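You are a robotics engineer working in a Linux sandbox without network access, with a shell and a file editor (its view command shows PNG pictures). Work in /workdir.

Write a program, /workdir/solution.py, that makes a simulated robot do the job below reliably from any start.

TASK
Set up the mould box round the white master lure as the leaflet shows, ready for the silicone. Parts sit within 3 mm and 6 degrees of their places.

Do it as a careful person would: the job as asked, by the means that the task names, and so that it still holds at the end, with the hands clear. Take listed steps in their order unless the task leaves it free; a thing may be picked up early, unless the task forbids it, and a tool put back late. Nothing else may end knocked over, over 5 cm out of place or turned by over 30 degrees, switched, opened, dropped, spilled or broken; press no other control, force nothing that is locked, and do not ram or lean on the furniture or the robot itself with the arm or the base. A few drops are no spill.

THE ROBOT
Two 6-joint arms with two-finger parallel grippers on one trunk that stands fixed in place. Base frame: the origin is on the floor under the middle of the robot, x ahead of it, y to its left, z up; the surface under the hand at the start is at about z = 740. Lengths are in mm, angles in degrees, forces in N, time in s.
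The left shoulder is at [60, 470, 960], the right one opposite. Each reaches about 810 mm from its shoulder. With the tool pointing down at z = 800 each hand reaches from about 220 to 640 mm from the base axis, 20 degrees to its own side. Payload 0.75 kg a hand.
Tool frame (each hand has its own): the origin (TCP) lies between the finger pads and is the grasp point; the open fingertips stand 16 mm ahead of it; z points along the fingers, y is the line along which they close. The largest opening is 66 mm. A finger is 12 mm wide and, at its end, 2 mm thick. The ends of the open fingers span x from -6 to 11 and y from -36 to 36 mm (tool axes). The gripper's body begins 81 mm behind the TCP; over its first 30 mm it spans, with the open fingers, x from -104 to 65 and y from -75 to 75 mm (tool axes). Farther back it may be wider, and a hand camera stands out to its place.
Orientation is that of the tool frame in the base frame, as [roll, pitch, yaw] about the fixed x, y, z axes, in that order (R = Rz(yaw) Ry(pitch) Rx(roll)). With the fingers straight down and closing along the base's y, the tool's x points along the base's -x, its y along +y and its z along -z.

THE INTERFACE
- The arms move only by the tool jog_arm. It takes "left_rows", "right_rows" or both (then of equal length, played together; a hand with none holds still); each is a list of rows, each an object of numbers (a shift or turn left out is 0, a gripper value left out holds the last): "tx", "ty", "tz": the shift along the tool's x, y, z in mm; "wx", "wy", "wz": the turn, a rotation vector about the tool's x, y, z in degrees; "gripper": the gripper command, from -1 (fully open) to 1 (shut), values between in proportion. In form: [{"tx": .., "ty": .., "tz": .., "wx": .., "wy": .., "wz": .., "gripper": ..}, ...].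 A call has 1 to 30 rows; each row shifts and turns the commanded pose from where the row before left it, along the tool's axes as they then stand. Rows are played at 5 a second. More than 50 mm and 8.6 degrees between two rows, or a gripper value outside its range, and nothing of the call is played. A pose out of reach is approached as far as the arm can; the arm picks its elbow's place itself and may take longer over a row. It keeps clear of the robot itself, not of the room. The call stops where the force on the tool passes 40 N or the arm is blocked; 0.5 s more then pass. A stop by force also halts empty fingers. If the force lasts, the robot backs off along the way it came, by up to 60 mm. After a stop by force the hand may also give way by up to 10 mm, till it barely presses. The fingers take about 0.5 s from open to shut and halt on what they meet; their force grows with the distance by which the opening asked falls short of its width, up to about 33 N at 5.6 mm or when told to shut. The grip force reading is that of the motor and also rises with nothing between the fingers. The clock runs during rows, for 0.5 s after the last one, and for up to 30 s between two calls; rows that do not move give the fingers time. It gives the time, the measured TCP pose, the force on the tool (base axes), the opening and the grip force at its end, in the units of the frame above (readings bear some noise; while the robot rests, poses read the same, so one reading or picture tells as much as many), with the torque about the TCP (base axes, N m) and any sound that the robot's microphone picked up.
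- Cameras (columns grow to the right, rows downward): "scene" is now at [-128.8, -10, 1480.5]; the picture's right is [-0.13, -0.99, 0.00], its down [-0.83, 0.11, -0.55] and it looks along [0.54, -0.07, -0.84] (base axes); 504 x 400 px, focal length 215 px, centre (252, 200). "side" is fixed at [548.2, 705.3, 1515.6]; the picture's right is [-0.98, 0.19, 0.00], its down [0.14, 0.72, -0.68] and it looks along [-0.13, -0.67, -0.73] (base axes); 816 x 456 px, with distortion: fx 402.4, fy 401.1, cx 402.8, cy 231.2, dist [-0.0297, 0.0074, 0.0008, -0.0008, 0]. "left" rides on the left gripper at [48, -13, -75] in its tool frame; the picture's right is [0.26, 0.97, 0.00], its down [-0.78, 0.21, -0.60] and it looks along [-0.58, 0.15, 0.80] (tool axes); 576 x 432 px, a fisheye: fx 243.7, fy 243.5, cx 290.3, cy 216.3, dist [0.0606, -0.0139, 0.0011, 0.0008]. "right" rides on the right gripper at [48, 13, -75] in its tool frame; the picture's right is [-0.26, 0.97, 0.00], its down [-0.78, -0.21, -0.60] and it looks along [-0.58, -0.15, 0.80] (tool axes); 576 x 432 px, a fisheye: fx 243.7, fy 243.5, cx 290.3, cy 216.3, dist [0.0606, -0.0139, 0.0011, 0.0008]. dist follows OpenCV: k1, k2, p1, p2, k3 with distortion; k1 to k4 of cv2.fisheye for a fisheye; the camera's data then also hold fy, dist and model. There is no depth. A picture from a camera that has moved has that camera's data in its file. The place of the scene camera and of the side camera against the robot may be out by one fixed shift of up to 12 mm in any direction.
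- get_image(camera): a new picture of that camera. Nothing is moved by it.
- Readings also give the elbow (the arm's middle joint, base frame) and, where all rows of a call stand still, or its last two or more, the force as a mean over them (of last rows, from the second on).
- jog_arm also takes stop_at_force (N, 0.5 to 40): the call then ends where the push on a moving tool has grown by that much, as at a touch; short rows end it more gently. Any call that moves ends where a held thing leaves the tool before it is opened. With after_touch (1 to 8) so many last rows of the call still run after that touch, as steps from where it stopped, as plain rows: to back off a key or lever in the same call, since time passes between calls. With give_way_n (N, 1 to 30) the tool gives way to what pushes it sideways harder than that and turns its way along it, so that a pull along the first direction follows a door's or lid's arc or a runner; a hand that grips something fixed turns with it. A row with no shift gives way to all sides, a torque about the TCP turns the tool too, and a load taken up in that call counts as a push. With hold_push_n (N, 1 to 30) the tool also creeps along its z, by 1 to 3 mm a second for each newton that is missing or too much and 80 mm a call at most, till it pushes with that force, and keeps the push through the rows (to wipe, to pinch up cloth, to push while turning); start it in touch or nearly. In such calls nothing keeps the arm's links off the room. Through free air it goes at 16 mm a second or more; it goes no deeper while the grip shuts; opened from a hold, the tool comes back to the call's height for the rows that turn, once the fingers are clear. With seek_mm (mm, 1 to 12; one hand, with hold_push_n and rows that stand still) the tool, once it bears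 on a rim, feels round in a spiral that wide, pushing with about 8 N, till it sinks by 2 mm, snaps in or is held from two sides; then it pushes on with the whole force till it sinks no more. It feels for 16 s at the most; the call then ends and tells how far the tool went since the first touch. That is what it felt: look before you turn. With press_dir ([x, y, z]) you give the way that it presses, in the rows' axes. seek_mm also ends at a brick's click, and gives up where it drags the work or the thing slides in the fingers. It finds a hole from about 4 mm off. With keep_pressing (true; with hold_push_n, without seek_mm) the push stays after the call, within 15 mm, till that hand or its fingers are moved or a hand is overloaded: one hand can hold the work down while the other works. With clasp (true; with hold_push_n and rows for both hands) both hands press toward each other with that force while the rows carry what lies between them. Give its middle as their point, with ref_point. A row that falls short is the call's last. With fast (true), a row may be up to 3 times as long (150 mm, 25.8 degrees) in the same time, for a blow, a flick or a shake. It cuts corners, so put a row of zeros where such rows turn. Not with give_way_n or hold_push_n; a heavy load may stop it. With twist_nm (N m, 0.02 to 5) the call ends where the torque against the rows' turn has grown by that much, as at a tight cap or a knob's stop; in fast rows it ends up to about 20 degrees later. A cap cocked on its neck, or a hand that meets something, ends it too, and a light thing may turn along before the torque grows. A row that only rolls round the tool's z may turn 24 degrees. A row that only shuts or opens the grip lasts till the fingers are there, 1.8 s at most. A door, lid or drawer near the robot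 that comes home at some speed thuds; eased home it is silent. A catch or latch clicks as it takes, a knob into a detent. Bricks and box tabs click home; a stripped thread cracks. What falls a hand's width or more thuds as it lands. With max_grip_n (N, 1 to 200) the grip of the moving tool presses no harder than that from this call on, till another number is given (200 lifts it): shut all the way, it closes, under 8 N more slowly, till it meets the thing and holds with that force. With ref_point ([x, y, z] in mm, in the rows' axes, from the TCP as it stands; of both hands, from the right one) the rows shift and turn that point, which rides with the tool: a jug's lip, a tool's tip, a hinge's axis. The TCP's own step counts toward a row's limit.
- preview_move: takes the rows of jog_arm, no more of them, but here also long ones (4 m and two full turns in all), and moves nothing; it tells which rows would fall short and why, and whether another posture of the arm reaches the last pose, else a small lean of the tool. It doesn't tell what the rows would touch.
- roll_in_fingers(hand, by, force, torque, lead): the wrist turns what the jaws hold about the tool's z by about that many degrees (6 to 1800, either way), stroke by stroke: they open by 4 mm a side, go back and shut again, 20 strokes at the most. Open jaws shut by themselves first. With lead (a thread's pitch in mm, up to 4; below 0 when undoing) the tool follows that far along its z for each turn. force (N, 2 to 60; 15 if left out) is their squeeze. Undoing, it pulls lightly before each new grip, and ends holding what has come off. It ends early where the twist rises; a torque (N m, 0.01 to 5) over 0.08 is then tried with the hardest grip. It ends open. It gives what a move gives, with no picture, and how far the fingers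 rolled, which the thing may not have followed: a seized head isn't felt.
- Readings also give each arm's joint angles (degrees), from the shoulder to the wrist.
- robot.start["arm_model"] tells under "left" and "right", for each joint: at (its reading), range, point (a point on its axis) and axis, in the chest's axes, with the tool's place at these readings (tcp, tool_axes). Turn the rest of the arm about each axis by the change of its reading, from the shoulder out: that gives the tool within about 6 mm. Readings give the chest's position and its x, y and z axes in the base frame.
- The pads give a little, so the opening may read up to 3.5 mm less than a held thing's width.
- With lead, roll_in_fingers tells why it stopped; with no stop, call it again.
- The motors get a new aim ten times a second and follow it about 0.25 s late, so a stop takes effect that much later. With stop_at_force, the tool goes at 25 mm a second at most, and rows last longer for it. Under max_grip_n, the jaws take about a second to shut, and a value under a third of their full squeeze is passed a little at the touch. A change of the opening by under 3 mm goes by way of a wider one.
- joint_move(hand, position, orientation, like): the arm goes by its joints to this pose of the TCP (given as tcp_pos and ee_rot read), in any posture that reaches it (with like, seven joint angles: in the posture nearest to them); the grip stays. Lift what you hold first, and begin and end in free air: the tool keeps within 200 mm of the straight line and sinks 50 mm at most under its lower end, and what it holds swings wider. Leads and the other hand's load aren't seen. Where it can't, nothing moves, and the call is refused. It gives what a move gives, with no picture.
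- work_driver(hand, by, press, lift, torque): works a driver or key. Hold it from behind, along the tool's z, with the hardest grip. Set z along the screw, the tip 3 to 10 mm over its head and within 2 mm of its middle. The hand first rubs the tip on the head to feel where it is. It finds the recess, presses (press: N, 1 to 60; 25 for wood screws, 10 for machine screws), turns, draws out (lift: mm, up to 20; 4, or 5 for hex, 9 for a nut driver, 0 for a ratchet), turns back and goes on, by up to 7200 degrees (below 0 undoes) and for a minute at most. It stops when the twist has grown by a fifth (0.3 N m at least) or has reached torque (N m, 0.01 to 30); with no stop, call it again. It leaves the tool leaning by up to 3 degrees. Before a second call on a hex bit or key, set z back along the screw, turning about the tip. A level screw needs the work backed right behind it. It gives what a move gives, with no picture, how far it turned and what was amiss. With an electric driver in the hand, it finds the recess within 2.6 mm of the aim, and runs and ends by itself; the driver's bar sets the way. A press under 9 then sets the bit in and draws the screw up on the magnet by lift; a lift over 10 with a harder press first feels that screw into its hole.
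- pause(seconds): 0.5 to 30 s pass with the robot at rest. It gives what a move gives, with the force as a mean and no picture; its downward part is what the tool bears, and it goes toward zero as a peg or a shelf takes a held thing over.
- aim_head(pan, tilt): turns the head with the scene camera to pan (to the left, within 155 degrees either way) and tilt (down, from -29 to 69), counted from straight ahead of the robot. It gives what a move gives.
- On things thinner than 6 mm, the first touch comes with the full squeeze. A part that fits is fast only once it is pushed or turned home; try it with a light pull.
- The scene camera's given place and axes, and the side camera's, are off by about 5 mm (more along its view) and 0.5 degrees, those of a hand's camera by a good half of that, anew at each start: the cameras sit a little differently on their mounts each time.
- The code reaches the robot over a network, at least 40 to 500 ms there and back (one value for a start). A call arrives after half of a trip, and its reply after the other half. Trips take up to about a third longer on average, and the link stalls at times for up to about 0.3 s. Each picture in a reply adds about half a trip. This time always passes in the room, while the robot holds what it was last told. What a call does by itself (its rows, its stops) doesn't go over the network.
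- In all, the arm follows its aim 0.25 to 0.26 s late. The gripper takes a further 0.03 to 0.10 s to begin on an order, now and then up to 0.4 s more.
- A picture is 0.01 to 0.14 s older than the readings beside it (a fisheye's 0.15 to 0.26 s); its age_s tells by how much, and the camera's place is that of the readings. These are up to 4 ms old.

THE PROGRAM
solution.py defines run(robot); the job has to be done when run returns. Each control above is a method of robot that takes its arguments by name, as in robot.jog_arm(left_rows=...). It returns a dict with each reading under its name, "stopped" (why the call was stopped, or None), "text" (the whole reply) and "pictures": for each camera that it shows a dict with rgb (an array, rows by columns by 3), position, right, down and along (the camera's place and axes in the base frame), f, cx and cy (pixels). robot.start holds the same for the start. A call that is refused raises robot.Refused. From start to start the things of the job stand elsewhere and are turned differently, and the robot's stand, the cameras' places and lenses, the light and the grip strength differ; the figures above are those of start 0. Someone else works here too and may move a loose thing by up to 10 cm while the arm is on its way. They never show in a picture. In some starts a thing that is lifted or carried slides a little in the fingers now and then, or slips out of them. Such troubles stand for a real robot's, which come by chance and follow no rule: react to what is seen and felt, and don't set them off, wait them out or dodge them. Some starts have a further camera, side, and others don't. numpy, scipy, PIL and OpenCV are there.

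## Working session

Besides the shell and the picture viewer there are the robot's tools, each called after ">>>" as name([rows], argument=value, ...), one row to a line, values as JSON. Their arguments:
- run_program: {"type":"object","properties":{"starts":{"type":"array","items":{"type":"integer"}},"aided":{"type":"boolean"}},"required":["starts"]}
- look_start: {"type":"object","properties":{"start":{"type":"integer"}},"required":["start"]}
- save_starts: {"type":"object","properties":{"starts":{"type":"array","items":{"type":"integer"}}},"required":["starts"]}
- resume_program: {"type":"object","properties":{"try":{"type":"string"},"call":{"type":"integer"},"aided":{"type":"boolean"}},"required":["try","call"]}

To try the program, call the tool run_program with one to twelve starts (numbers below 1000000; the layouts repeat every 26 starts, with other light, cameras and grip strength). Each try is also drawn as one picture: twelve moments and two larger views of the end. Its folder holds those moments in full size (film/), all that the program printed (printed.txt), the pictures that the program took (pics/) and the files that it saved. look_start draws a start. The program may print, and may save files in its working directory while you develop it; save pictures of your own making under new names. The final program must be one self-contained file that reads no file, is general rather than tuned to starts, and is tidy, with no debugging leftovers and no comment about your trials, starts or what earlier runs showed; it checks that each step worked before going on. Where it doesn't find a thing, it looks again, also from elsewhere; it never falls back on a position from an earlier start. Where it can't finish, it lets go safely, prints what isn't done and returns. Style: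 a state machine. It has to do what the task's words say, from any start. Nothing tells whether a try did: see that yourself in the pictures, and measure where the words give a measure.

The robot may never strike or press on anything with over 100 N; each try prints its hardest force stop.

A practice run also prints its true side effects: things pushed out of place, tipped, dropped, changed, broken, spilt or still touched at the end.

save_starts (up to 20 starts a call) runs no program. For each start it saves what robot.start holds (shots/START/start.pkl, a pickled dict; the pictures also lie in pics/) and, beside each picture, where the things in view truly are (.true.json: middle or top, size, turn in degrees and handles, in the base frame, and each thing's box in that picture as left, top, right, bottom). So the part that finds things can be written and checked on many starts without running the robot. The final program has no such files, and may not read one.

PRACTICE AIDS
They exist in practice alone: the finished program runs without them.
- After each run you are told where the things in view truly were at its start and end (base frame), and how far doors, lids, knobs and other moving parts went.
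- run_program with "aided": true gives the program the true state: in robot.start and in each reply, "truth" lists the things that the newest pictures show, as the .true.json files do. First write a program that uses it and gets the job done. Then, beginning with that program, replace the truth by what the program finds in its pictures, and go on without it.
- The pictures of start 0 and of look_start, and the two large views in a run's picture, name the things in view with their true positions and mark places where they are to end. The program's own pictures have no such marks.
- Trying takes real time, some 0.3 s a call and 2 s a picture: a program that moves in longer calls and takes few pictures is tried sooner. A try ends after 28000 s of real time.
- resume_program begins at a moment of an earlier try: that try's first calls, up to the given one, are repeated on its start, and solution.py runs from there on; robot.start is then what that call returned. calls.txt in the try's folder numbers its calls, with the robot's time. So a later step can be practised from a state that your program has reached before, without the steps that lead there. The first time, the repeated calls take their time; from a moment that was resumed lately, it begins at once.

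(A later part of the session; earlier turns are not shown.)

```bash
cd /workdir && wc -l parts/*.py && cat build.sh
```

```text
   164 parts/10_math.py
   154 parts/20_shapes.py
   104 parts/25_parts.py
   173 parts/30_vision.py
   183 parts/40_scene.py
   157 parts/50_arm.py
    73 parts/55_calibration.py
   233 parts/57_finder.py
   234 parts/60_planner.py
   456 parts/70_job.py
    90 parts/90_dev.py
  2021 total
#!/bin/bash
cd /workdir; if [ "$1" = final ]; then cat parts/[0-8]*.py > solution.py; else cat parts/[0-9]*.py > solution.py; echo "DEV.update($1)" >> solution.py; fi; python3 -m py_compile solution.py && wc -l solution.py
```

```bash
cd /workdir && cat parts/10_math.py parts/20_shapes.py parts/25_parts.py
```

```text
import collections
import copy
import enum
import itertools

import cv2
import numpy as np
from scipy.ndimage import gaussian_filter1d
from scipy.optimize import least_squares, linear_sum_assignment
from scipy.spatial import ConvexHull
from scipy.spatial.transform import Rotation

cv2.setNumThreads(1)
RNG = np.random.default_rng(0)

# ---------------------------------------------------------------- poses (mm, degrees)

X, Y, Z = np.eye(3)
FLAT = np.array([1, 1, 0, 0, 0, 1])
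norm = np.linalg.norm


def unit(v):
    return v / (norm(v, axis=-1, keepdims=True) + 1e-12)


def rot(w):
    return cv2.Rodrigues(np.radians(np.asarray(w, float)))[0]


def rx(a):
    return rot(X * a)


def ry(a):
    return rot(Y * a)


def rz(a):
    return rot(Z * a)


def rotvec(R):
    return np.degrees(Rotation.from_matrix(R).as_rotvec())


def pose(R=None, p=(0, 0, 0)):
    T = np.eye(4)
    if R is not None:
        T[:3, :3] = R
    T[:3, 3] = p
    return T


def shift(*p):
    return pose(None, np.hstack(p))


def inv(T):
    return pose(T[:3, :3].T, -T[:3, :3].T @ T[:3, 3])


def apply(T, points):
    return np.asarray(points, float) @ T[:3, :3].T + T[:3, 3]


def step(d):
    """The pose that shifts by d[:3] and turns by d[3:]."""
    return pose(rot(d[3:]), d[:3])


def gap(A, B):
    """The step that leads from pose A to pose B, in A's axes."""
    D = inv(A) @ B
    return np.r_[D[:3, 3], rotvec(D[:3, :3])]


def nudge(T, d):
    """T shifted and turned about its own origin, along the base's axes."""
    return pose(rot(d[3:]) @ T[:3, :3], T[:3, 3] + d[:3])


def heading(v):
    return np.degrees(np.arctan2(v[1], v[0]))


def angle(a, b):
    return np.degrees(np.arccos(np.clip(unit(a) @ unit(b), -1, 1)))


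def wrap(a):
    return (a + 180.) % 360. - 180.


def turn_onto(a, b):
    """The least rotation that takes direction a to direction b."""
    return rot(unit(np.cross(a, b)) * angle(a, b))


# ---------------------------------------------------------------- the arms' kinematics

HANDS = {'left': -1, 'right': 1}
DOWN = np.diag([-1., 1, -1])
UPPER_ARM, ELBOW_BEND, FOREARM, WRIST_TO_TCP = 305.85, 11.225, 300., 199.75


def shoulder(hand):
    return np.array([60., -470. * HANDS[hand], 960.])


def links(hand, q):
    """The tool's pose, each joint's axis, and a point on each axis."""
    s, base = HANDS[hand], shoulder(hand)
    waist = rz(s * q[0])
    fore = waist @ ry(q[1] + q[2])
    rolled = fore @ rz(s * q[3])
    R = rolled @ ry(q[4]) @ rz(s * q[5])
    elbow = base + waist @ ry(q[1] + ELBOW_BEND)[:, 2] * UPPER_ARM
    wrist = elbow + fore[:, 2] * FOREARM
    axes = np.array([s * Z, waist[:, 1], waist[:, 1], s * fore[:, 2], rolled[:, 1], s * R[:, 2]])
    return pose(R, wrist + R[:, 2] * WRIST_TO_TCP), axes, np.array([base, base, elbow, wrist, wrist, wrist])


def forward(hand, q):
    return links(hand, q)[0]


def inverse(hand, T):
    """Joint angles for one tool pose or a stack of them; the elbow is straight where a pose is out of reach."""
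    s = HANDS[hand]
    w = T[..., :3, 3] - T[..., :3, 2] * WRIST_TO_TCP - shoulder(hand)
    c = np.clip(((w * w).sum(-1) - UPPER_ARM ** 2 - FOREARM ** 2) / (2 * UPPER_ARM * FOREARM), -1, 1)
    bend, waist = np.arccos(c), np.arctan2(w[..., 1], w[..., 0])
    lean = (np.arctan2(np.hypot(w[..., 0], w[..., 1]), w[..., 2])
            - np.arctan2(FOREARM * np.sin(bend), UPPER_ARM + FOREARM * c))
    across = np.stack([-np.sin(waist), np.cos(waist), 0 * waist], -1)
    fore = np.stack([np.cos(waist) * np.sin(lean + bend), np.sin(waist) * np.sin(lean + bend), np.cos(lean + bend)], -1)
    M = np.stack([np.cross(across, fore), across, fore], -2) @ T[..., :3, :3]
    q = np.stack([s * waist, lean, bend, s * np.arctan2(M[..., 1, 2], M[..., 0, 2]),
                  np.arccos(np.clip(M[..., 2, 2], -1, 1)), s * np.arctan2(M[..., 2, 1], -M[..., 2, 0])], -1)
    return np.degrees(q) + (0, -ELBOW_BEND, ELBOW_BEND, 0, 0, 0)


def strain(q, slack=0.):
    """How awkward postures are; infinite beyond the joints' ranges, at full stretch or with a straight wrist."""
    waist, lean, elbow, roll, pitch, spin = np.moveaxis(q, -1, 0)
    fold = 110 + 8 * np.cos(np.radians(spin))
    room = np.min([115 - np.abs(waist), 68.8 - lean, elbow - 23, 150 - elbow, 125 - np.abs(roll), pitch - 18, fold - pitch,
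                   166 - np.abs(spin)], 0)
    cost = (np.maximum([(48 - elbow) / 18, (40 - pitch) / 18, (lean - 64) / 3], 0) ** 2).sum(0) + .3 * (spin / 170) ** 4
    return np.where(room + slack > 0, cost, np.inf)


def gravity_load(hand, q):
    """The torque (N m) that the arm's own weight puts on each joint."""
    T, axes, points = links(hand, q)
    masses = ((1, .8, .3 * points[1] + .7 * points[2]), (2, .75, .4 * points[2] + .6 * points[3]),
              (5, .75, apply(T, (-20, 0, -100))))
    load = np.zeros(6)
    for last, mass, at in masses:
        load[:last + 1] += (np.cross(at - points, -9.81e-3 * mass * Z) * axes).sum(1)[:last + 1]
    return load


# ---------------------------------------------------------------- shapes

class Solid:
    """A convex piece of a shape."""

    def __init__(self, points):
        hull = ConvexHull(np.asarray(points, float))
        self.planes = np.unique(hull.equations.round(4), axis=0)
        self.points = hull.points[hull.vertices]
        self.middle = (self.points.min(0) + self.points.max(0)) / 2
        self.radius = norm(self.points - self.middle, axis=1).max()

    def distance(self, points):
        return (points @ self.planes[:, :3].T + self.planes[:, 3]).max(-1)

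    def hides(self, eye, points, grow=0.):
        """Which of the points lie behind this solid as seen from the eye."""
        hidden = np.zeros(len(points), bool)
        near = norm(np.cross(unit(points - eye), self.middle - eye), axis=1) < self.radius + 3 * abs(grow)
        if near.any():
            a = self.planes[:, :3] @ eye + self.planes[:, 3] - grow
            b = points[near] @ self.planes[:, :3].T + self.planes[:, 3] - grow
            t = a / (a - b + 1e-12)
            enter = np.where(a > 0, np.where(b < 0, t, 9), 0).max(1)
            hidden[near] = enter < np.where((a <= 0) & (b > 0), t, 1).min(1)
        return hidden


def block(xs, ys, zs):
    return Solid(list(itertools.product(xs, ys, zs)))


def rectangle(x, y, at=(0, 0)):
    return np.array([(x, -y), (x, y), (-x, y), (-x, -y)], float) + at


def circle(radius, at=(0, 0), count=16):
    a = np.arange(count) * 2 * np.pi / count
    return radius * np.c_[np.cos(a), np.sin(a)] + at


def crease(a, b, face, other, spacing=2.5):
    """Samples along an edge: point, direction and the normals of the faces that meet there."""
    a, b = np.asarray(a, float), np.asarray(b, float)
    count = max(1, int(round(norm(b - a) / spacing)))
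    along = (np.arange(count)[:, None] + .5) / count
    return np.hstack([a + along * (b - a), np.tile(np.r_[unit(b - a), face, other], (count, 1))])


def rim(outline, z, face=Z, spacing=2.5):
    """The creases round an anticlockwise outline; a clockwise one is the rim of a hole."""
    ends = np.c_[outline, np.full(len(outline), z)]
    return np.vstack([crease(a, b, face, unit(np.cross(b - a, Z)), spacing) for a, b in zip(ends, np.roll(ends, -1, 0))])


def prism(outline, low, high, spacing=2.5, upright_spacing=2.5):
    outline = np.asarray(outline, float)
    sides = unit(np.cross(np.c_[np.roll(outline, -1, 0) - outline, np.zeros(len(outline))], Z))
    upright = [crease((*p, low), (*p, high), a, b, upright_spacing)
               for p, a, b in zip(outline, sides, np.roll(sides, 1, 0)) if np.cross(b, a)[2] > .5]
    return np.vstack([rim(outline, high, Z, spacing), rim(outline, low, -Z, spacing), *upright])


def rounded(creases, by):
    """The creases drawn in as far as rounded edges seem to be."""
    face, other = creases[:, 6:9], creases[:, 9:]
    return np.hstack([creases[:, :3] - by * (face + other) / (1 + (face * other).sum(1, keepdims=True)), creases[:, 3:]])


def apply_to_creases(T, creases):
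    return np.hstack([apply(T, creases[:, :3]), (creases[:, 3:].reshape(-1, 3) @ T[:3, :3].T).reshape(-1, 9)])


def polyhedron(points, spacing=1.5):
    """The creases of the convex body round the points."""
    hull = ConvexHull(points)
    faces = hull.equations[:, :3]
    return np.vstack([crease(*hull.points[np.delete(hull.simplices[i], k)], faces[i], faces[j], spacing)
                      for i, around in enumerate(hull.neighbors) for k, j in enumerate(around)
                      if i < j and faces[i] @ faces[j] < .9999])


def skin_of(rings):
    """Pairs of neighbouring points, each with its normal, on the smooth body through a stack of closed rings."""
    normals = unit(np.cross(np.roll(rings, -1, 1) - np.roll(rings, 1, 1), np.gradient(rings, axis=0)))
    grid = np.dstack([rings, normals])
    return np.vstack([np.dstack([grid, np.roll(grid, 1, 1)]).reshape(-1, 12),
                      np.dstack([grid[1:, ::4], grid[:-1, ::4]]).reshape(-1, 12)])


class Shape:
    """What a thing looks like and the room it takes: creases, a smooth skin, convex solids."""

    def __init__(self, solids, creases=(), skin=()):
        self.solids = solids
        self.creases = np.vstack([np.zeros((0, 12)), *creases])
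        self.skin = np.vstack([np.zeros((0, 12)), *skin])
        self.corners = np.vstack([s.points for s in solids])
        self.radius = norm(self.corners, axis=1).max()

    def hides(self, eye, points, grow=0.):
        return np.any([s.hides(eye, points, grow) for s in self.solids], 0)

    def outline(self, eye):
        """Points and directions of the edges seen from the eye, and which of them border the background."""
        c = self.creases
        sight = unit(eye - c[:, :3])
        front = np.c_[(sight * c[:, 6:9]).sum(1), (sight * c[:, 9:]).sum(1)]
        sharp = (c[:, 6:9] * c[:, 9:]).sum(1) < .6
        seen = (front.max(1) > .02) & (sharp | (front.min(1) < 0) | (c[:, 6:9] == c[:, 9:]).all(1))
        a, b = (((eye - self.skin[:, i:i + 3]) * self.skin[:, i + 3:i + 6]).sum(1) for i in (0, 6))
        grazed = a * b < 0
        share = (a[grazed] / (a - b)[grazed])[:, None]
        contour = self.skin[grazed, :6] * (1 - share) + self.skin[grazed, 6:] * share
        points = np.vstack([c[seen, :3], contour[:, :3]])
        outward = np.vstack([c[seen, 6:9] + c[seen, 9:], contour[:, 3:]])
        along = np.vstack([c[seen, 3:6], unit(np.cross(eye - contour[:, :3], contour[:, 3:]))])
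        along[(np.cross(along, points - eye) * outward).sum(1) < 0] *= -1
        border = np.r_[front[seen].min(1) < 0, np.ones(grazed.sum(), bool)]
        clear = ~self.hides(eye, points, -.5)
        return points[clear], along[clear], border[clear]


def finger_solids(side):
    """One finger, with the inner face of its tip at y = 0."""
    blade = [(-1.2, 0, 16), (9, 0, 16), (-1.2, 1.5, 16), (9.4, 1.5, 16),
             (-27, 7, -57.5), (20, 5.4, -39.5), (21, 24.5, -41.5), (-8, 28, -59.5), (20, 7.5, -59.5)]
    knuckle = [(x, y, z) for x, z in circle(10.5, (17.5, -51), 12) for y in (7, 28.5)]
    root = list(itertools.product((-22, 19.5), (7.3, 29), (-57.5, -82)))
    return [Solid(np.array(points) * (1, side, 1)) for points in (blade, knuckle, root)]


FINGERS = {side: Shape(finger_solids(side)) for side in (1, -1)}
TIP = np.array([4., 0, 16])


def at_tip(d):
    """A step about the point between the fingertips, in the tool's axes."""
    return shift(TIP) @ step(d) @ shift(-TIP)


def finger_poses(tool, opening):
    return [(FINGERS[side], tool @ shift(0, side * opening / 2, 0)) for side in (1, -1)]


def finger_outline(opening):
    """The finger edges that stand out against the background in the hand's own camera."""
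    lines = []
    for side in (1, -1):
        edges = [((-2.94, .52, 10.5), (-24.7, 6.48, -51.5)), ((9.83, 1.55, 12.5), (16.85, 16.64, -22.5))]
        lines += [crease(*((np.array(e) + (0, opening / 2, 0)) * (1, side, 1)), X, X, 1.5) for e in edges]
    return Shape([block((0, 1), (0, 1), (90, 91))], lines)


# ---------------------------------------------------------------- the parts, each about its own middle

TABLE, BOARD = 740., 749.
PLATE_TOP, RECESS_DEPTH, SOCKET_DEPTH = 11.25, 2.3, 11.
SOCKETS = [(x, y) for x in (103, -103) for y in (32, -32)]
BED_TOP, HOLE_DEPTH, POCKET_DEPTH = 8., 8.5, 6.
BED_RISE = 2 * BED_TOP - RECESS_DEPTH
HOLES = [(x, y) for x in (-79, 66.2) for y in (19, -19)]
CAVITY_X = [-84.5, -83, -80, -76, -70, -62, -54, -45, -35, -25, -12, 0, 15, 30, 45, 58, 62, 65]
CAVITY_LEFT = [1.2, 3.5, 7.2, 9.9, 12.3, 14.7, 16.6, 18.6, 20.6, 21.2, 20.1, 18.4, 15.2, 11.8, 8.5, 5.5, 4.2, 1.8]
CAVITY_RIGHT = [-.8, -2.8, -5.5, -7.8, -11, -14.4, -16.4, -17.1, -17.5, -17.6, -17.2, -16.8, -14.6, -12, -9.6, -7.1, -5.4, -2.4]
# The lure's cross-sections: x, the middle in y, half the width, half the height.
LURE_SECTIONS = np.array([
    [-74.4, -73, -70, -65, -58, -48, -36, -22, -8, 8, 25, 42, 56, 65.7, 71.1, 74],
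    [-1.8, -1.4, -.8, -.7, -1.3, -1.8, -1, .1, -.1, -.8, -1.7, -2.4, -2.6, -2.5, -2.2, -1.9],
    [1, 2.9, 5.8, 8.7, 11.7, 14.8, 16.8, 18.4, 18, 16.7, 13.2, 9.5, 7.3, 5.5, 4.1, 1.3],
    [1, 2.5, 4.2, 5.7, 7, 8.2, 8.8, 9.4, 9.1, 8.4, 7.1, 5.5, 4.2, 3.2, 2.2, .7]])


def plate_shape():
    top, floor = PLATE_TOP, PLATE_TOP - RECESS_DEPTH
    solids = [block((-135, 135), (-60, 60), (-top, top - SOCKET_DEPTH)), block((-92.5, 92.5), (-29.5, 29.5), (0, floor)),
              block((-100.5, 100.5), (-21.5, 21.5), (0, floor))]
    creases = [prism(rectangle(135, 60), -top, top, 4)]
    for s in (1, -1):
        solids += [block((-135, 135), (s * 42.5, s * 60), (0, top)), block((s * 113.5, s * 135), (-60, 60), (0, top)),
                   block((-92.5, 92.5), (s * 29.5, s * 60), (0, top)), block((s * 100.5, s * 135), (-21.5, 21.5), (0, top))]
        for a, b, inward in (((-90, 29.5), (90, 29.5), -Y), ((100.5, -20), (100.5, 20), -X)):
            a, b = s * np.array(a), s * np.array(b)
            creases += [crease((*a, floor), (*b, floor), s * inward, s * inward, 4),
                        crease((*a, top), (*b, top), -s * inward, -s * inward, 4)]
    for x, y in SOCKETS:
        edge = rim(rectangle(10.5, 10.5, (x, y))[::-1], top)
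        creases.append(edge[(np.abs(edge[:, 0]) > 100.5) | (np.abs(edge[:, 1]) > 29.5)])
    return Shape(solids, creases)


def bed_shape():
    corner = [(100, 21), (92.1, 21), (92.1, 29)]
    half = [(x, -y) for x, y in corner[::-1]] + corner
    cavity = list(zip(CAVITY_X, CAVITY_LEFT)) + list(zip(CAVITY_X, CAVITY_RIGHT))[::-1]
    pocket = [(69.2, 4.7), (98.5, 10.6), (98.5, -10.6), (69.2, -4.7)]
    holes = [cavity, pocket] + [circle(5, at)[::-1] for at in HOLES]
    return Shape([block((-100, 100), (-21, 21), (-8, 8)), block((-92.1, 92.1), (-29, 29), (-8, 8))],
                 [prism(half + [(-x, -y) for x, y in half], -8, 8, 3)] + [rim(np.array(h), BED_TOP, Z, 3) for h in holes])


def lure_shape():
    """The lure as it lies on level ground, its tail a little down."""
    x, a = np.r_[-74.4, -74, np.arange(-73, 74, 2), 73.7, 74], np.arange(24) * np.pi / 12
    middle, width, height = (np.interp(x, LURE_SECTIONS[0], row)[:, None] for row in LURE_SECTIONS[1:])
    bulge = 1 + .07 * np.sin(2 * a) ** 2
    rings = np.stack([x[:, None] + 0 * a, middle + width * np.cos(a) * bulge, height * np.sin(a) * bulge], -1) @ ry(2).T
    return Shape([Solid(rings[i:j:4, ::3].reshape(-1, 3) * (1, .92, .92)) for i, j in ((1, 46), (45, 78))],
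                 skin=[skin_of(rings)])


def wedge_shape():
    points = np.array([(x, side * y, z - 9.5) for side in (1, -1) for x, y, z in (
        (-14.2, 3.8, 0), (14, 10.1, 0), (-14.2, 3.8, 9.9), (14, 10.1, 12.4), (-13.1, 2.8, 14.4), (12.3, 8, 18.8))])
    return Shape([Solid(points)], [polyhedron(points)])


def peg_shape():
    def ring(radius, z):
        return np.c_[circle(radius), np.full(16, z)]
    shoulder_rim = rim(circle(4.45), 8.6)
    shoulder_rim[:, 6:9] = unit(shoulder_rim[:, 9:] + .7 * Z)
    return Shape([Solid(np.vstack([ring(4.1, -10.5), ring(4.4, 8.6), ring(2.7, 10.7)]))],
                 [rim(circle(4.15), -10.5, -Z), shoulder_rim, rim(circle(2.7), 10.7)],
                 [skin_of(np.array([ring(4.1 + .25 * k, -10 + 18 * k) for k in np.linspace(0, 1, 13)]))])


def post_shape():
    side = [(9.85, -9.85), (9.85, -3.2), (5.4, -3.2), (5.4, 3.2), (9.85, 3.2)]
    outline = [(rz(90 * k) @ (x, y, 0))[:2] for k in range(4) for x, y in side]
    bars = [block((s * 3.2, s * 9.85), (t * 3.2, t * 9.85), (-31, 31)) for s in (1, -1) for t in (1, -1)]
    return Shape([block((-5.4, 5.4), (-5.4, 5.4), (-31, 31))] + bars, [rounded(prism(outline, -31, 31, 1.5, 4), .2)])


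def wall_shape(half):
    points = np.array([(s * x, t * y, z) for s in (1, -1) for t in (1, -1) for z in (25, -25)
                       for x, y in ((half - 1.3, 2.3), (half, 1.3))])
    return Shape([Solid(points)], [rounded(polyhedron(points, 2.5), .17)])


def board_shape(fittings):
    """A wooden board, its top at z = 0, with blocks (x, y, half length, half width, height) on it."""
    boxes = [((0, 0, 145, 120), -9, 0)] + [(f[:4], 0, f[4]) for f in fittings]
    return Shape([block((x - a, x + a), (y - b, y + b), (low, high)) for (x, y, a, b), low, high in boxes],
                 [prism(rectangle(a, b, (x, y)), low, high, 4) for (x, y, a, b), low, high in boxes])


PLATE, BED = plate_shape(), bed_shape()
LURE, WEDGE, PEG, POST = lure_shape(), wedge_shape(), peg_shape(), post_shape()
LONG_WALL, SHORT_WALL = wall_shape(97.1), wall_shape(26.1)
PARTS_BOARD = board_shape([(100, 0, 15, 90, 7)])
WALLS_BOARD = board_shape([(-85, 0, 21, 105, 7)] + [(x + side * 7, end * y, 4, 15, 12) for side in (1, -1) for end in (1, -1)
                                                    for x, y in ((-15, 55), (50, 60), (115, 60))])
LANDMARKS = {'plate': PLATE, 'parts board': PARTS_BOARD, 'walls board': WALLS_BOARD}
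RACK = [(kind, pose(rz(-90), (x, y, 28))) for kind, x, y in (
    ('short wall', -15, 55), ('short wall', -15, -55), ('long wall', 50, 0), ('long wall', 115, 0))]
```

```bash
cd /workdir && cat parts/30_vision.py parts/40_scene.py
```

```text
# ---------------------------------------------------------------- pictures

class View:
    """A picture with its lens and the camera's pose in the base frame."""

    def __init__(self, picture):
        self.rgb = np.ascontiguousarray(picture['rgb'][..., :3])
        self.focal = np.array([picture['f'], picture.get('fy', picture['f'])])
        self.centre = np.array([picture['cx'], picture['cy']])
        self.fisheye = picture.get('model') == 'fisheye'
        self.dist = np.array(picture.get('dist', np.zeros(4)), float)[:4] * (1, 1, self.fisheye, self.fisheye)
        u, _, vt = np.linalg.svd(np.column_stack([picture['right'], picture['down'], picture['along']]))
        self.pose = pose(u @ vt, picture['position'])
        self.tone = np.log(cv2.GaussianBlur(self.rgb.astype(np.float32), (0, 0), .7) + 40)
        self.arm, self.joints, self.opening, self.mount = None, None, 0., np.eye(4)

    def _stretch(self, t):
        return 1 + np.polyval([*self.dist[::-1], 0], t * t)

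    def image_of(self, points):
        """Pixels of points in the camera's own frame."""
        r = np.hypot(points[..., 0], points[..., 1]) + 1e-9
        t = np.arctan2(r, points[..., 2])
        t = np.minimum(t, 1.5) if self.fisheye else np.tan(np.minimum(t, 1.2))
        return points[..., :2] * (t * self._stretch(t) / r)[..., None] * self.focal + self.centre

    def project(self, points):
        return self.image_of(apply(inv(self.pose), points))

    def rays(self, pixels):
        x = (np.asarray(pixels, float) - self.centre) / self.focal
        t = r = norm(x, axis=-1) + 1e-9
        for _ in range(6):
            t = r / self._stretch(t)
        t = t if self.fisheye else np.arctan(t)
        return np.concatenate([x * (np.sin(t) / r)[..., None], np.cos(t)[..., None]], -1) @ self.pose[:3, :3].T

    def on_plane(self, pixels, z):
        rays = self.rays(pixels)
        return self.eye + rays * ((z - self.eye[2]) / np.minimum(rays[..., 2], -1e-3))[..., None]

    @property
    def eye(self):
        return self.pose[:3, 3]

    @property
    def tool(self):
        return self.pose @ inv(self.mount)

    def colours(self, pixels):
        """Redness, yellowness and lightness at the pixels, as logarithms."""
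        red, green, blue = np.moveaxis(np.log(np.exp(sample(self.tone, pixels)) - 30), -1, 0)
        return np.stack([red - green, green - blue, blue], -1)

    def framed(self, pixels, margin=4):
        height, width = self.rgb.shape[:2]
        inside = ((pixels >= margin) & (pixels < (width - 1 - margin, height - 1 - margin))).all(-1)
        return inside & (norm(pixels - self.centre, axis=-1) < (1.15 * self.focal[0] - margin if self.fisheye else 1e4))

    def sees(self, points, blockers=(), grow=1.2):
        """Which points are in the picture and hidden neither by the fingers nor by the blockers."""
        seen = self.framed(self.project(points))
        for shape, T in [*(finger_poses(self.tool, self.opening) if self.arm else ()), *blockers]:
            if seen.any():
                local = inv(T)
                seen[seen] = ~shape.hides(apply(local, self.eye), apply(local, points[seen]), grow)
        return seen


def sample(image, pixels):
    pixels = pixels.astype(np.float32)
    return cv2.remap(image, pixels[..., 0], pixels[..., 1], cv2.INTER_LINEAR, borderMode=cv2.BORDER_REPLICATE)


class Edges:
    """The edges that a shape at pose T shows in a view, and how they shift with that pose."""

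    def __init__(self, view, shape, T, blockers=(), most=500):
        points, along, border = shape.outline(apply(inv(T), view.eye))
        keep = np.flatnonzero(view.sees(apply(T, points), blockers))
        keep = keep[np.linspace(0, len(keep) - 1, min(most, len(keep))).astype(int)]
        points, along, M = points[keep], along[keep], inv(view.pose) @ T
        self.view, self.points, self.border, self.count = view, points, border[keep], len(keep)
        self.pixels = view.image_of(apply(M, points))
        slopes = np.stack([view.image_of(apply(M, points + .01 * e)) - self.pixels for e in np.eye(3)], -1) / .01
        self.tangent = unit(np.einsum('nij,nj->ni', slopes, along))
        self.normal = self.tangent[:, ::-1] * (1, -1)
        moves = np.einsum('ni,nij->nj', self.normal, slopes)
        self.jacobian = np.hstack([moves, np.radians(np.cross(points, moves))])
        _, cell, crowd = np.unique((self.pixels // 2.5) @ (1, 1e4), return_inverse=True, return_counts=True)
        self.share = 1 / crowd[cell]

    def strength(self, reach):
        """How much the picture changes across each edge, at offsets of half a pixel up to the reach."""
        offsets = np.arange(-reach - 1, reach + 1.01, .5)
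        at = self.pixels[:, None] + offsets[:, None] * self.normal[:, None]
        tone = sum(sample(self.view.tone, at + k * self.tangent[:, None]) for k in (-1.3, 0, 1.3)) / 3
        slope = (tone[:, 4:] - tone[:, :-4]) / 2
        grey = slope.mean(2)
        return offsets[2:-2], np.sqrt(grey ** 2 + 4 * ((slope - grey[..., None]) ** 2).mean(2))

    def nearest(self, reach):
        """Offset and strength of the picture's edge nearest to each of the shape's."""
        offsets, E = self.strength(reach + 1)
        peak = (E[:, 1:-1] >= E[:, :-2]) & (E[:, 1:-1] > E[:, 2:])
        merit = peak * np.minimum(E[:, 1:-1], 2 * CLEAR_EDGE) * np.exp(-(offsets[1:-1] / reach) ** 2)
        k, i = merit.argmax(1) + 1, np.arange(self.count)
        a, b, c = E[i, k - 1], E[i, k], E[i, k + 1]
        return offsets[k] + .25 * (a - c) / np.minimum(a - 2 * b + c, -1e-6), b * (merit.max(1) > 0)


CLEAR_EDGE = .05


class Match:
    """A shape's pose as found in pictures, with how well it is pinned down and borne out."""

    def __init__(self, T, information=np.zeros((6, 6)), score=0., count=0):
        self.pose, self.information, self.score, self.count = T, information, score, count


def search(shape, T, views, spread, blockers=(), scales=(1, .5, .25), count=1500):
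    """Tries poses round T, spread as given (columns: one-sigma steps), for the one richest in edges."""
    for scale in scales:
        tries = RNG.normal(size=(count, spread.shape[1])) @ spread.T * scale * RNG.uniform(.3, 1.3, (count, 1))
        tries[0], merit, seen = 0, np.zeros(count), 0
        for view in views:
            edges = Edges(view, shape, T, blockers, 200)
            if edges.count:
                moved = tries @ edges.jacobian.T
                reach = int(min(45, np.percentile(np.abs(moved[:100]), 98) + 3))
                E = gaussian_filter1d(np.minimum(edges.strength(reach)[1] / (2 * CLEAR_EDGE), 1), max(1, reach / 6), 1)
                index = np.clip(np.round((moved + reach) * 2).astype(int), 0, E.shape[1] - 1)
                merit += E[np.arange(edges.count), index] @ edges.share
                seen += edges.share.sum()
        T = T @ step(tries[merit.argmax()])
    return Match(T, score=merit.max() / (seen + 10), count=seen)


def refine(shape, T, views, spread, blockers=(), reaches=(4, 3, 2, 2), anchor=None):
    """Draws the shape's edges onto the pictures' by robust least squares, within the spread."""
    held = np.zeros(spread.shape[1]) if anchor is None else np.linalg.lstsq(spread, gap(anchor, T), rcond=None)[0]
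    for reach in reaches:
        edges = [e for e in (Edges(view, shape, T, blockers) for view in views) if e.count]
        if sum(e.count for e in edges) < 8:
            return Match(T)
        offset, strength = np.hstack([e.nearest(reach) for e in edges])
        J, share = np.vstack([e.jacobian for e in edges]), np.hstack([e.share for e in edges])
        A, d = J @ spread, np.zeros(spread.shape[1])
        for _ in range(6):
            weight = share * np.minimum(strength / CLEAR_EDGE, 1) ** 2 / (1 + ((offset - A @ d) / (.3 * reach)) ** 2) ** 2
            d = np.linalg.solve(A.T @ (A * weight[:, None]) + np.eye(len(d)), A.T @ (weight * offset) - held)
        T, held = T @ step(spread @ d), held + d
    agrees = (np.abs(offset - A @ d) < .9) * np.minimum(strength / CLEAR_EDGE, 1)
    return Match(T, J.T @ (J * weight[:, None]), np.average(agrees, weights=share), len(agrees))


def locate(shape, T, views, spread, blockers=(), tries=1):
    matches = [refine(shape, search(shape, T, views, spread, blockers).pose, views, spread, blockers, anchor=T)
               for _ in range(tries)]
    return max(matches, key=lambda m: m.score)


def spread_about(T, frame, sigmas):
    """Steps of the pose T that shift it along, and turn it about, the axes of another frame."""
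    columns = [gap(T, frame @ step(np.eye(6)[i] * .01) @ inv(frame) @ T) * s / .01 for i, s in enumerate(sigmas) if s]
    return np.array(columns).T


def upright_spread(T, sigmas):
    return spread_about(T, shift(T[:3, 3]), sigmas)


# ---------------------------------------------------------------- kinds of part and how they are gripped

RISE = 45.
Pinch = collections.namedtuple('Pinch', 'at facings width cost')


class Kind:
    """A kind of part: the heights over its seat at which it passes a rim, its grips as tool poses in its own frame,
    the angles by which the fingers may be askew to it, about the vertical and about its length,
    and the height from which it may be left to settle."""

    def __init__(self, name, shape, rims, symmetries, pinches, tilts=55, skews=(), rolls=(), drop=0):
        self.name, self.shape, self.rims, self.drop = name, shape, rims, drop
        self.skews, self.rolls = ([0] + [sign * a for a in angles for sign in (1, -1)] for angles in (skews, rolls))
        self.rise = max(RISE, rims[0] + 14)
        self.symmetries = np.array([pose(R) for R in symmetries])
        choices = [(pinch, facing, tilt) for pinch in pinches for facing in pinch.facings for tilt in range(-tilts, tilts + 1, 5)]
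        self.grips = np.array([pose(facing @ ry(tilt) @ DOWN, pinch.at) @ shift(-TIP) for pinch, facing, tilt in choices])
        self.widths = np.array([pinch.width for pinch, _, _ in choices])
        self.grip_costs = np.array([pinch.cost for pinch, _, _ in choices])
        cloud = np.vstack([shape.corners, shape.creases[::2, :3], shape.skin[::20, :3]])
        chosen = [0]
        while len(chosen) < 60:
            chosen.append(norm(cloud[:, None] - cloud[chosen], axis=2).min(1).argmax())
        self.cloud = cloud[chosen]


def turns(count):
    return [rz(360 * i / count) for i in range(count)]


def wall_pinches(spots):
    return [Pinch((x, 0, z), turns(1), 4.6, abs(x) / 30 + (z - 10) / 10) for x in spots for z in (10, 15)]


ACROSS, ALONG, SKEWS = turns(2), turns(4)[1::2], (15, 30, 45)
KINDS = {kind.name: kind for kind in (
    Kind('bed', BED, [RECESS_DEPTH], turns(1), [Pinch((x, 0, -1), ACROSS, 58, abs(x) / 15) for x in (0, 15, -15, 35, -35)],
         rolls=(5, 10), drop=3),
    Kind('lure', LURE, [7], turns(1), [Pinch((x, 0, -4), ACROSS, width, abs(x + 12) / 8) for x, width in ((-12, 36), (-25, 37), (4, 34))],
         skews=SKEWS, drop=6),
    Kind('wedge', WEDGE, [POCKET_DEPTH], turns(1), [Pinch((2, 0, 0), ACROSS, 17, 0), Pinch((0, 0, 0), ALONG, 28, 0)], skews=SKEWS[:2]),
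    Kind('peg', PEG, [HOLE_DEPTH], turns(24), [Pinch((x, 0, 2), turns(1), 8.3, abs(x) / 4) for x in (0, 1.5, -1.5)], tilts=75),
    Kind('post', POST, [SOCKET_DEPTH + BED_RISE, SOCKET_DEPTH], turns(4) + [R @ rx(180) for R in turns(4)],
         [Pinch((0, 0, z), turns(1), 19.7, cost) for z, cost in ((13, 0), (19, .3), (3, .8))] + [Pinch((0, 0, 0), [rx(90)], 62, 6)],
         tilts=90, skews=SKEWS),
    Kind('long wall', LONG_WALL, [62 - SOCKET_DEPTH, BED_RISE], turns(2), wall_pinches((0, 20, -20, 45, -45)), rolls=(4, 8)),
    Kind('short wall', SHORT_WALL, [62 - SOCKET_DEPTH, BED_RISE], turns(2), wall_pinches((0, 8, -8))))}


class Part:
    """A part with its pose, the fixture that it moves with, and the place that it has been put in."""

    def __init__(self, kind, T, on=None):
        self.kind, self.pose, self.on, self.place = KINDS[kind], T, on, None


class Place:
    """Where a part belongs, in the frame of the plate or of the bed."""

    def __init__(self, kind, on, at, yaws=(0,)):
        self.kind, self.on, self.poses, self.part = KINDS[kind], on, [pose(rz(yaw), at) for yaw in yaws], None

    def outward(self, base):
        return unit(base[:3, :2] @ self.poses[0][:2, 3])


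def places_in_order():
    """The leaflet's steps after the plate, each a list of places."""
    return [[Place('bed', 'plate', (0, 0, PLATE_TOP - RECESS_DEPTH + 8), (0, 180))],
            [Place('lure', 'bed', (-9.5, 2, BED_TOP + 1.1))],
            [Place('wedge', 'bed', (83.9, 0, BED_TOP - POCKET_DEPTH + 9.5))],
            [Place('peg', 'bed', (x, y, BED_TOP - HOLE_DEPTH + 10.5)) for x, y in HOLES],
            [Place('post', 'plate', (x, y, PLATE_TOP - SOCKET_DEPTH + 31)) for x, y in SOCKETS],
            [Place('long wall', 'plate', (0, y, PLATE_TOP + 25)) for y in (32, -32)],
            [Place('short wall', 'plate', (x, 0, PLATE_TOP + 25), (90,)) for x in (103, -103)]]


# ---------------------------------------------------------------- the table and what is in the way on it

def finger_cloud():
    points = np.vstack([polyhedron(solid.points, 5 if i == 0 else 12)[:, :3] for i, solid in enumerate(FINGERS[1].solids)])
    return np.vstack([FINGERS[1].solids[0].points, points[np.unique((points / 5).round(), axis=0, return_index=True)[1]]])


FINGER_CLOUD = finger_cloud()
HAND_BALLS = np.array([(x, y, -96, 16) for x in (-16, 16) for y in np.linspace(-62, 62, 7)]
                      + [(x, y, z, 18) for x, z in ((-88, -108), (-74, -122)) for y in (-8, 8)]
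                      + [(-45, 0, -122, 24), (0, 0, -130, 42), (0, 0, -170, 42), (0, 0, -205, 46)], float)
LEAFLET_HALF, LEAFLET_LENGTH, LEAFLET_LEAN = 208., 290., 25.
LEAFLET = Shape([Solid([(x, y, z) for y in (-LEAFLET_HALF, LEAFLET_HALF)
                        for x, _, z in (0 * X, 220 * X, ry(LEAFLET_LEAN) @ Z * LEAFLET_LENGTH)])],
                [apply_to_creases(pose(ry(LEAFLET_LEAN - 90)), rim(rectangle(LEAFLET_LENGTH / 2, LEAFLET_HALF, (LEAFLET_LENGTH / 2, 0)), 0, Z, 6))])
TABLE_WIDTH, TABLE_CORNER = 1200., 180.
TABLE_OUTLINE = np.array([(0, 0), (560, 0), (560, TABLE_WIDTH), *circle(TABLE_CORNER, (TABLE_CORNER, TABLE_WIDTH - TABLE_CORNER), 24)[6:13]])
ROOM = Shape([Solid([(x * (1 + (x == 560)), y, z) for x, y in TABLE_OUTLINE for z in (-60, 0)]), block((-600, 1200), (-100, 0), (-60, 900))],
             [edge[None] for edge in rim(TABLE_OUTLINE, 0, Z, 8) if edge[0] < 559])
ROBOT = Shape([block((-600, 135), (-700, 700), (0, 865))])


class Scene:
    """What is known to stand where."""

    def __init__(self):
        self.fixtures = {'robot': (ROBOT, np.eye(4))}
        self.parts = []
        self.steps = places_in_order()

    @property
    def places(self):
        return sum(self.steps, [])

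    def next_places(self):
        """The empty places of the first step that is not done."""
        return next(filter(None, ([place for place in places if not place.part] for places in self.steps)), [])

    def parts_of(self, kind):
        return [part for part in self.parts if part.kind is kind]

    def pose_of(self, fixture):
        return self.fixtures[fixture][1]

    def move(self, fixture, T):
        """Takes a fixture to a new pose, with the parts on it."""
        shape, old = self.fixtures[fixture]
        self.fixtures[fixture] = shape, T
        for part in self.parts:
            if part.on == fixture:
                part.pose = T @ inv(old) @ part.pose

    def base_of(self, place):
        return self.pose_of('plate') if place.on == 'plate' else self.parts_of(KINDS['bed'])[0].pose

    def seats(self, place):
        return [self.base_of(place) @ T for T in place.poses]

    def things(self, but=()):
        """Shape and pose of everything, leaving out the named fixtures and the given parts."""
        return ([thing for name, thing in self.fixtures.items() if name not in but]
                + [(part.kind.shape, part.pose) for part in self.parts if part not in but])


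class Obstacles:
    """Convex solids in the base frame, for quick distances."""

    def __init__(self, things):
        solids = [(solid, T) for shape, T in things for solid in shape.solids]
        self.planes = [solid.planes @ inv(T) for solid, T in solids]
        corners = [apply(T, solid.points) for solid, T in solids]
        self.low, self.high = np.array([c.min(0) for c in corners]), np.array([c.max(0) for c in corners])

    def distance(self, points, within=25.):
        """Each point's distance from the nearest solid, up to a limit."""
        found = np.full(len(points), within)
        for i in np.flatnonzero(((points.min(0) - within < self.high) & (points.max(0) + within > self.low)).all(1)):
            outside = np.maximum(self.low[i] - points, points - self.high[i]).max(1)
            near = outside < found
            if near.any():
                d = (points[near] @ self.planes[i][:, :3].T + self.planes[i][:, 3]).max(1)
                found[near] = np.minimum(found[near], np.maximum(d, outside[near]))
        return found

    def floor(self, points):
        """The height of the highest surface at each point's x and y."""
        found = np.zeros(len(points))
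        for planes, low, high in zip(self.planes, self.low, self.high):
            inside = np.flatnonzero(((points[:, :2] > low[:2]) & (points[:, :2] < high[:2])).all(1))
            if len(inside):
                up = planes[:, 2] > -1e-3
                z = -(points[inside, :2] @ planes[:, :2].T + planes[:, 3]) / np.where(up, np.maximum(planes[:, 2], 1e-3), planes[:, 2])
                top = z[:, up].min(1)
                found[inside] = np.maximum(found[inside], top * (top > z[:, ~up].max(1)))
        return found

    def from_fingers(self, tools, opening):
        points = np.vstack([(FINGER_CLOUD + (0, opening / 2, 0)) * (1, side, 1) for side in (1, -1)])
        return self.distance(np.vstack([apply(T, points) for T in tools])).min()

    def from_body(self, hand, tools):
        balls = np.vstack([HAND_BALLS, (50, 13 * HANDS[hand], -88, 18)])
        return (self.distance(np.vstack([apply(T, balls[:, :3]) for T in tools]), 70) - np.tile(balls[:, 3], len(tools))).min()
```

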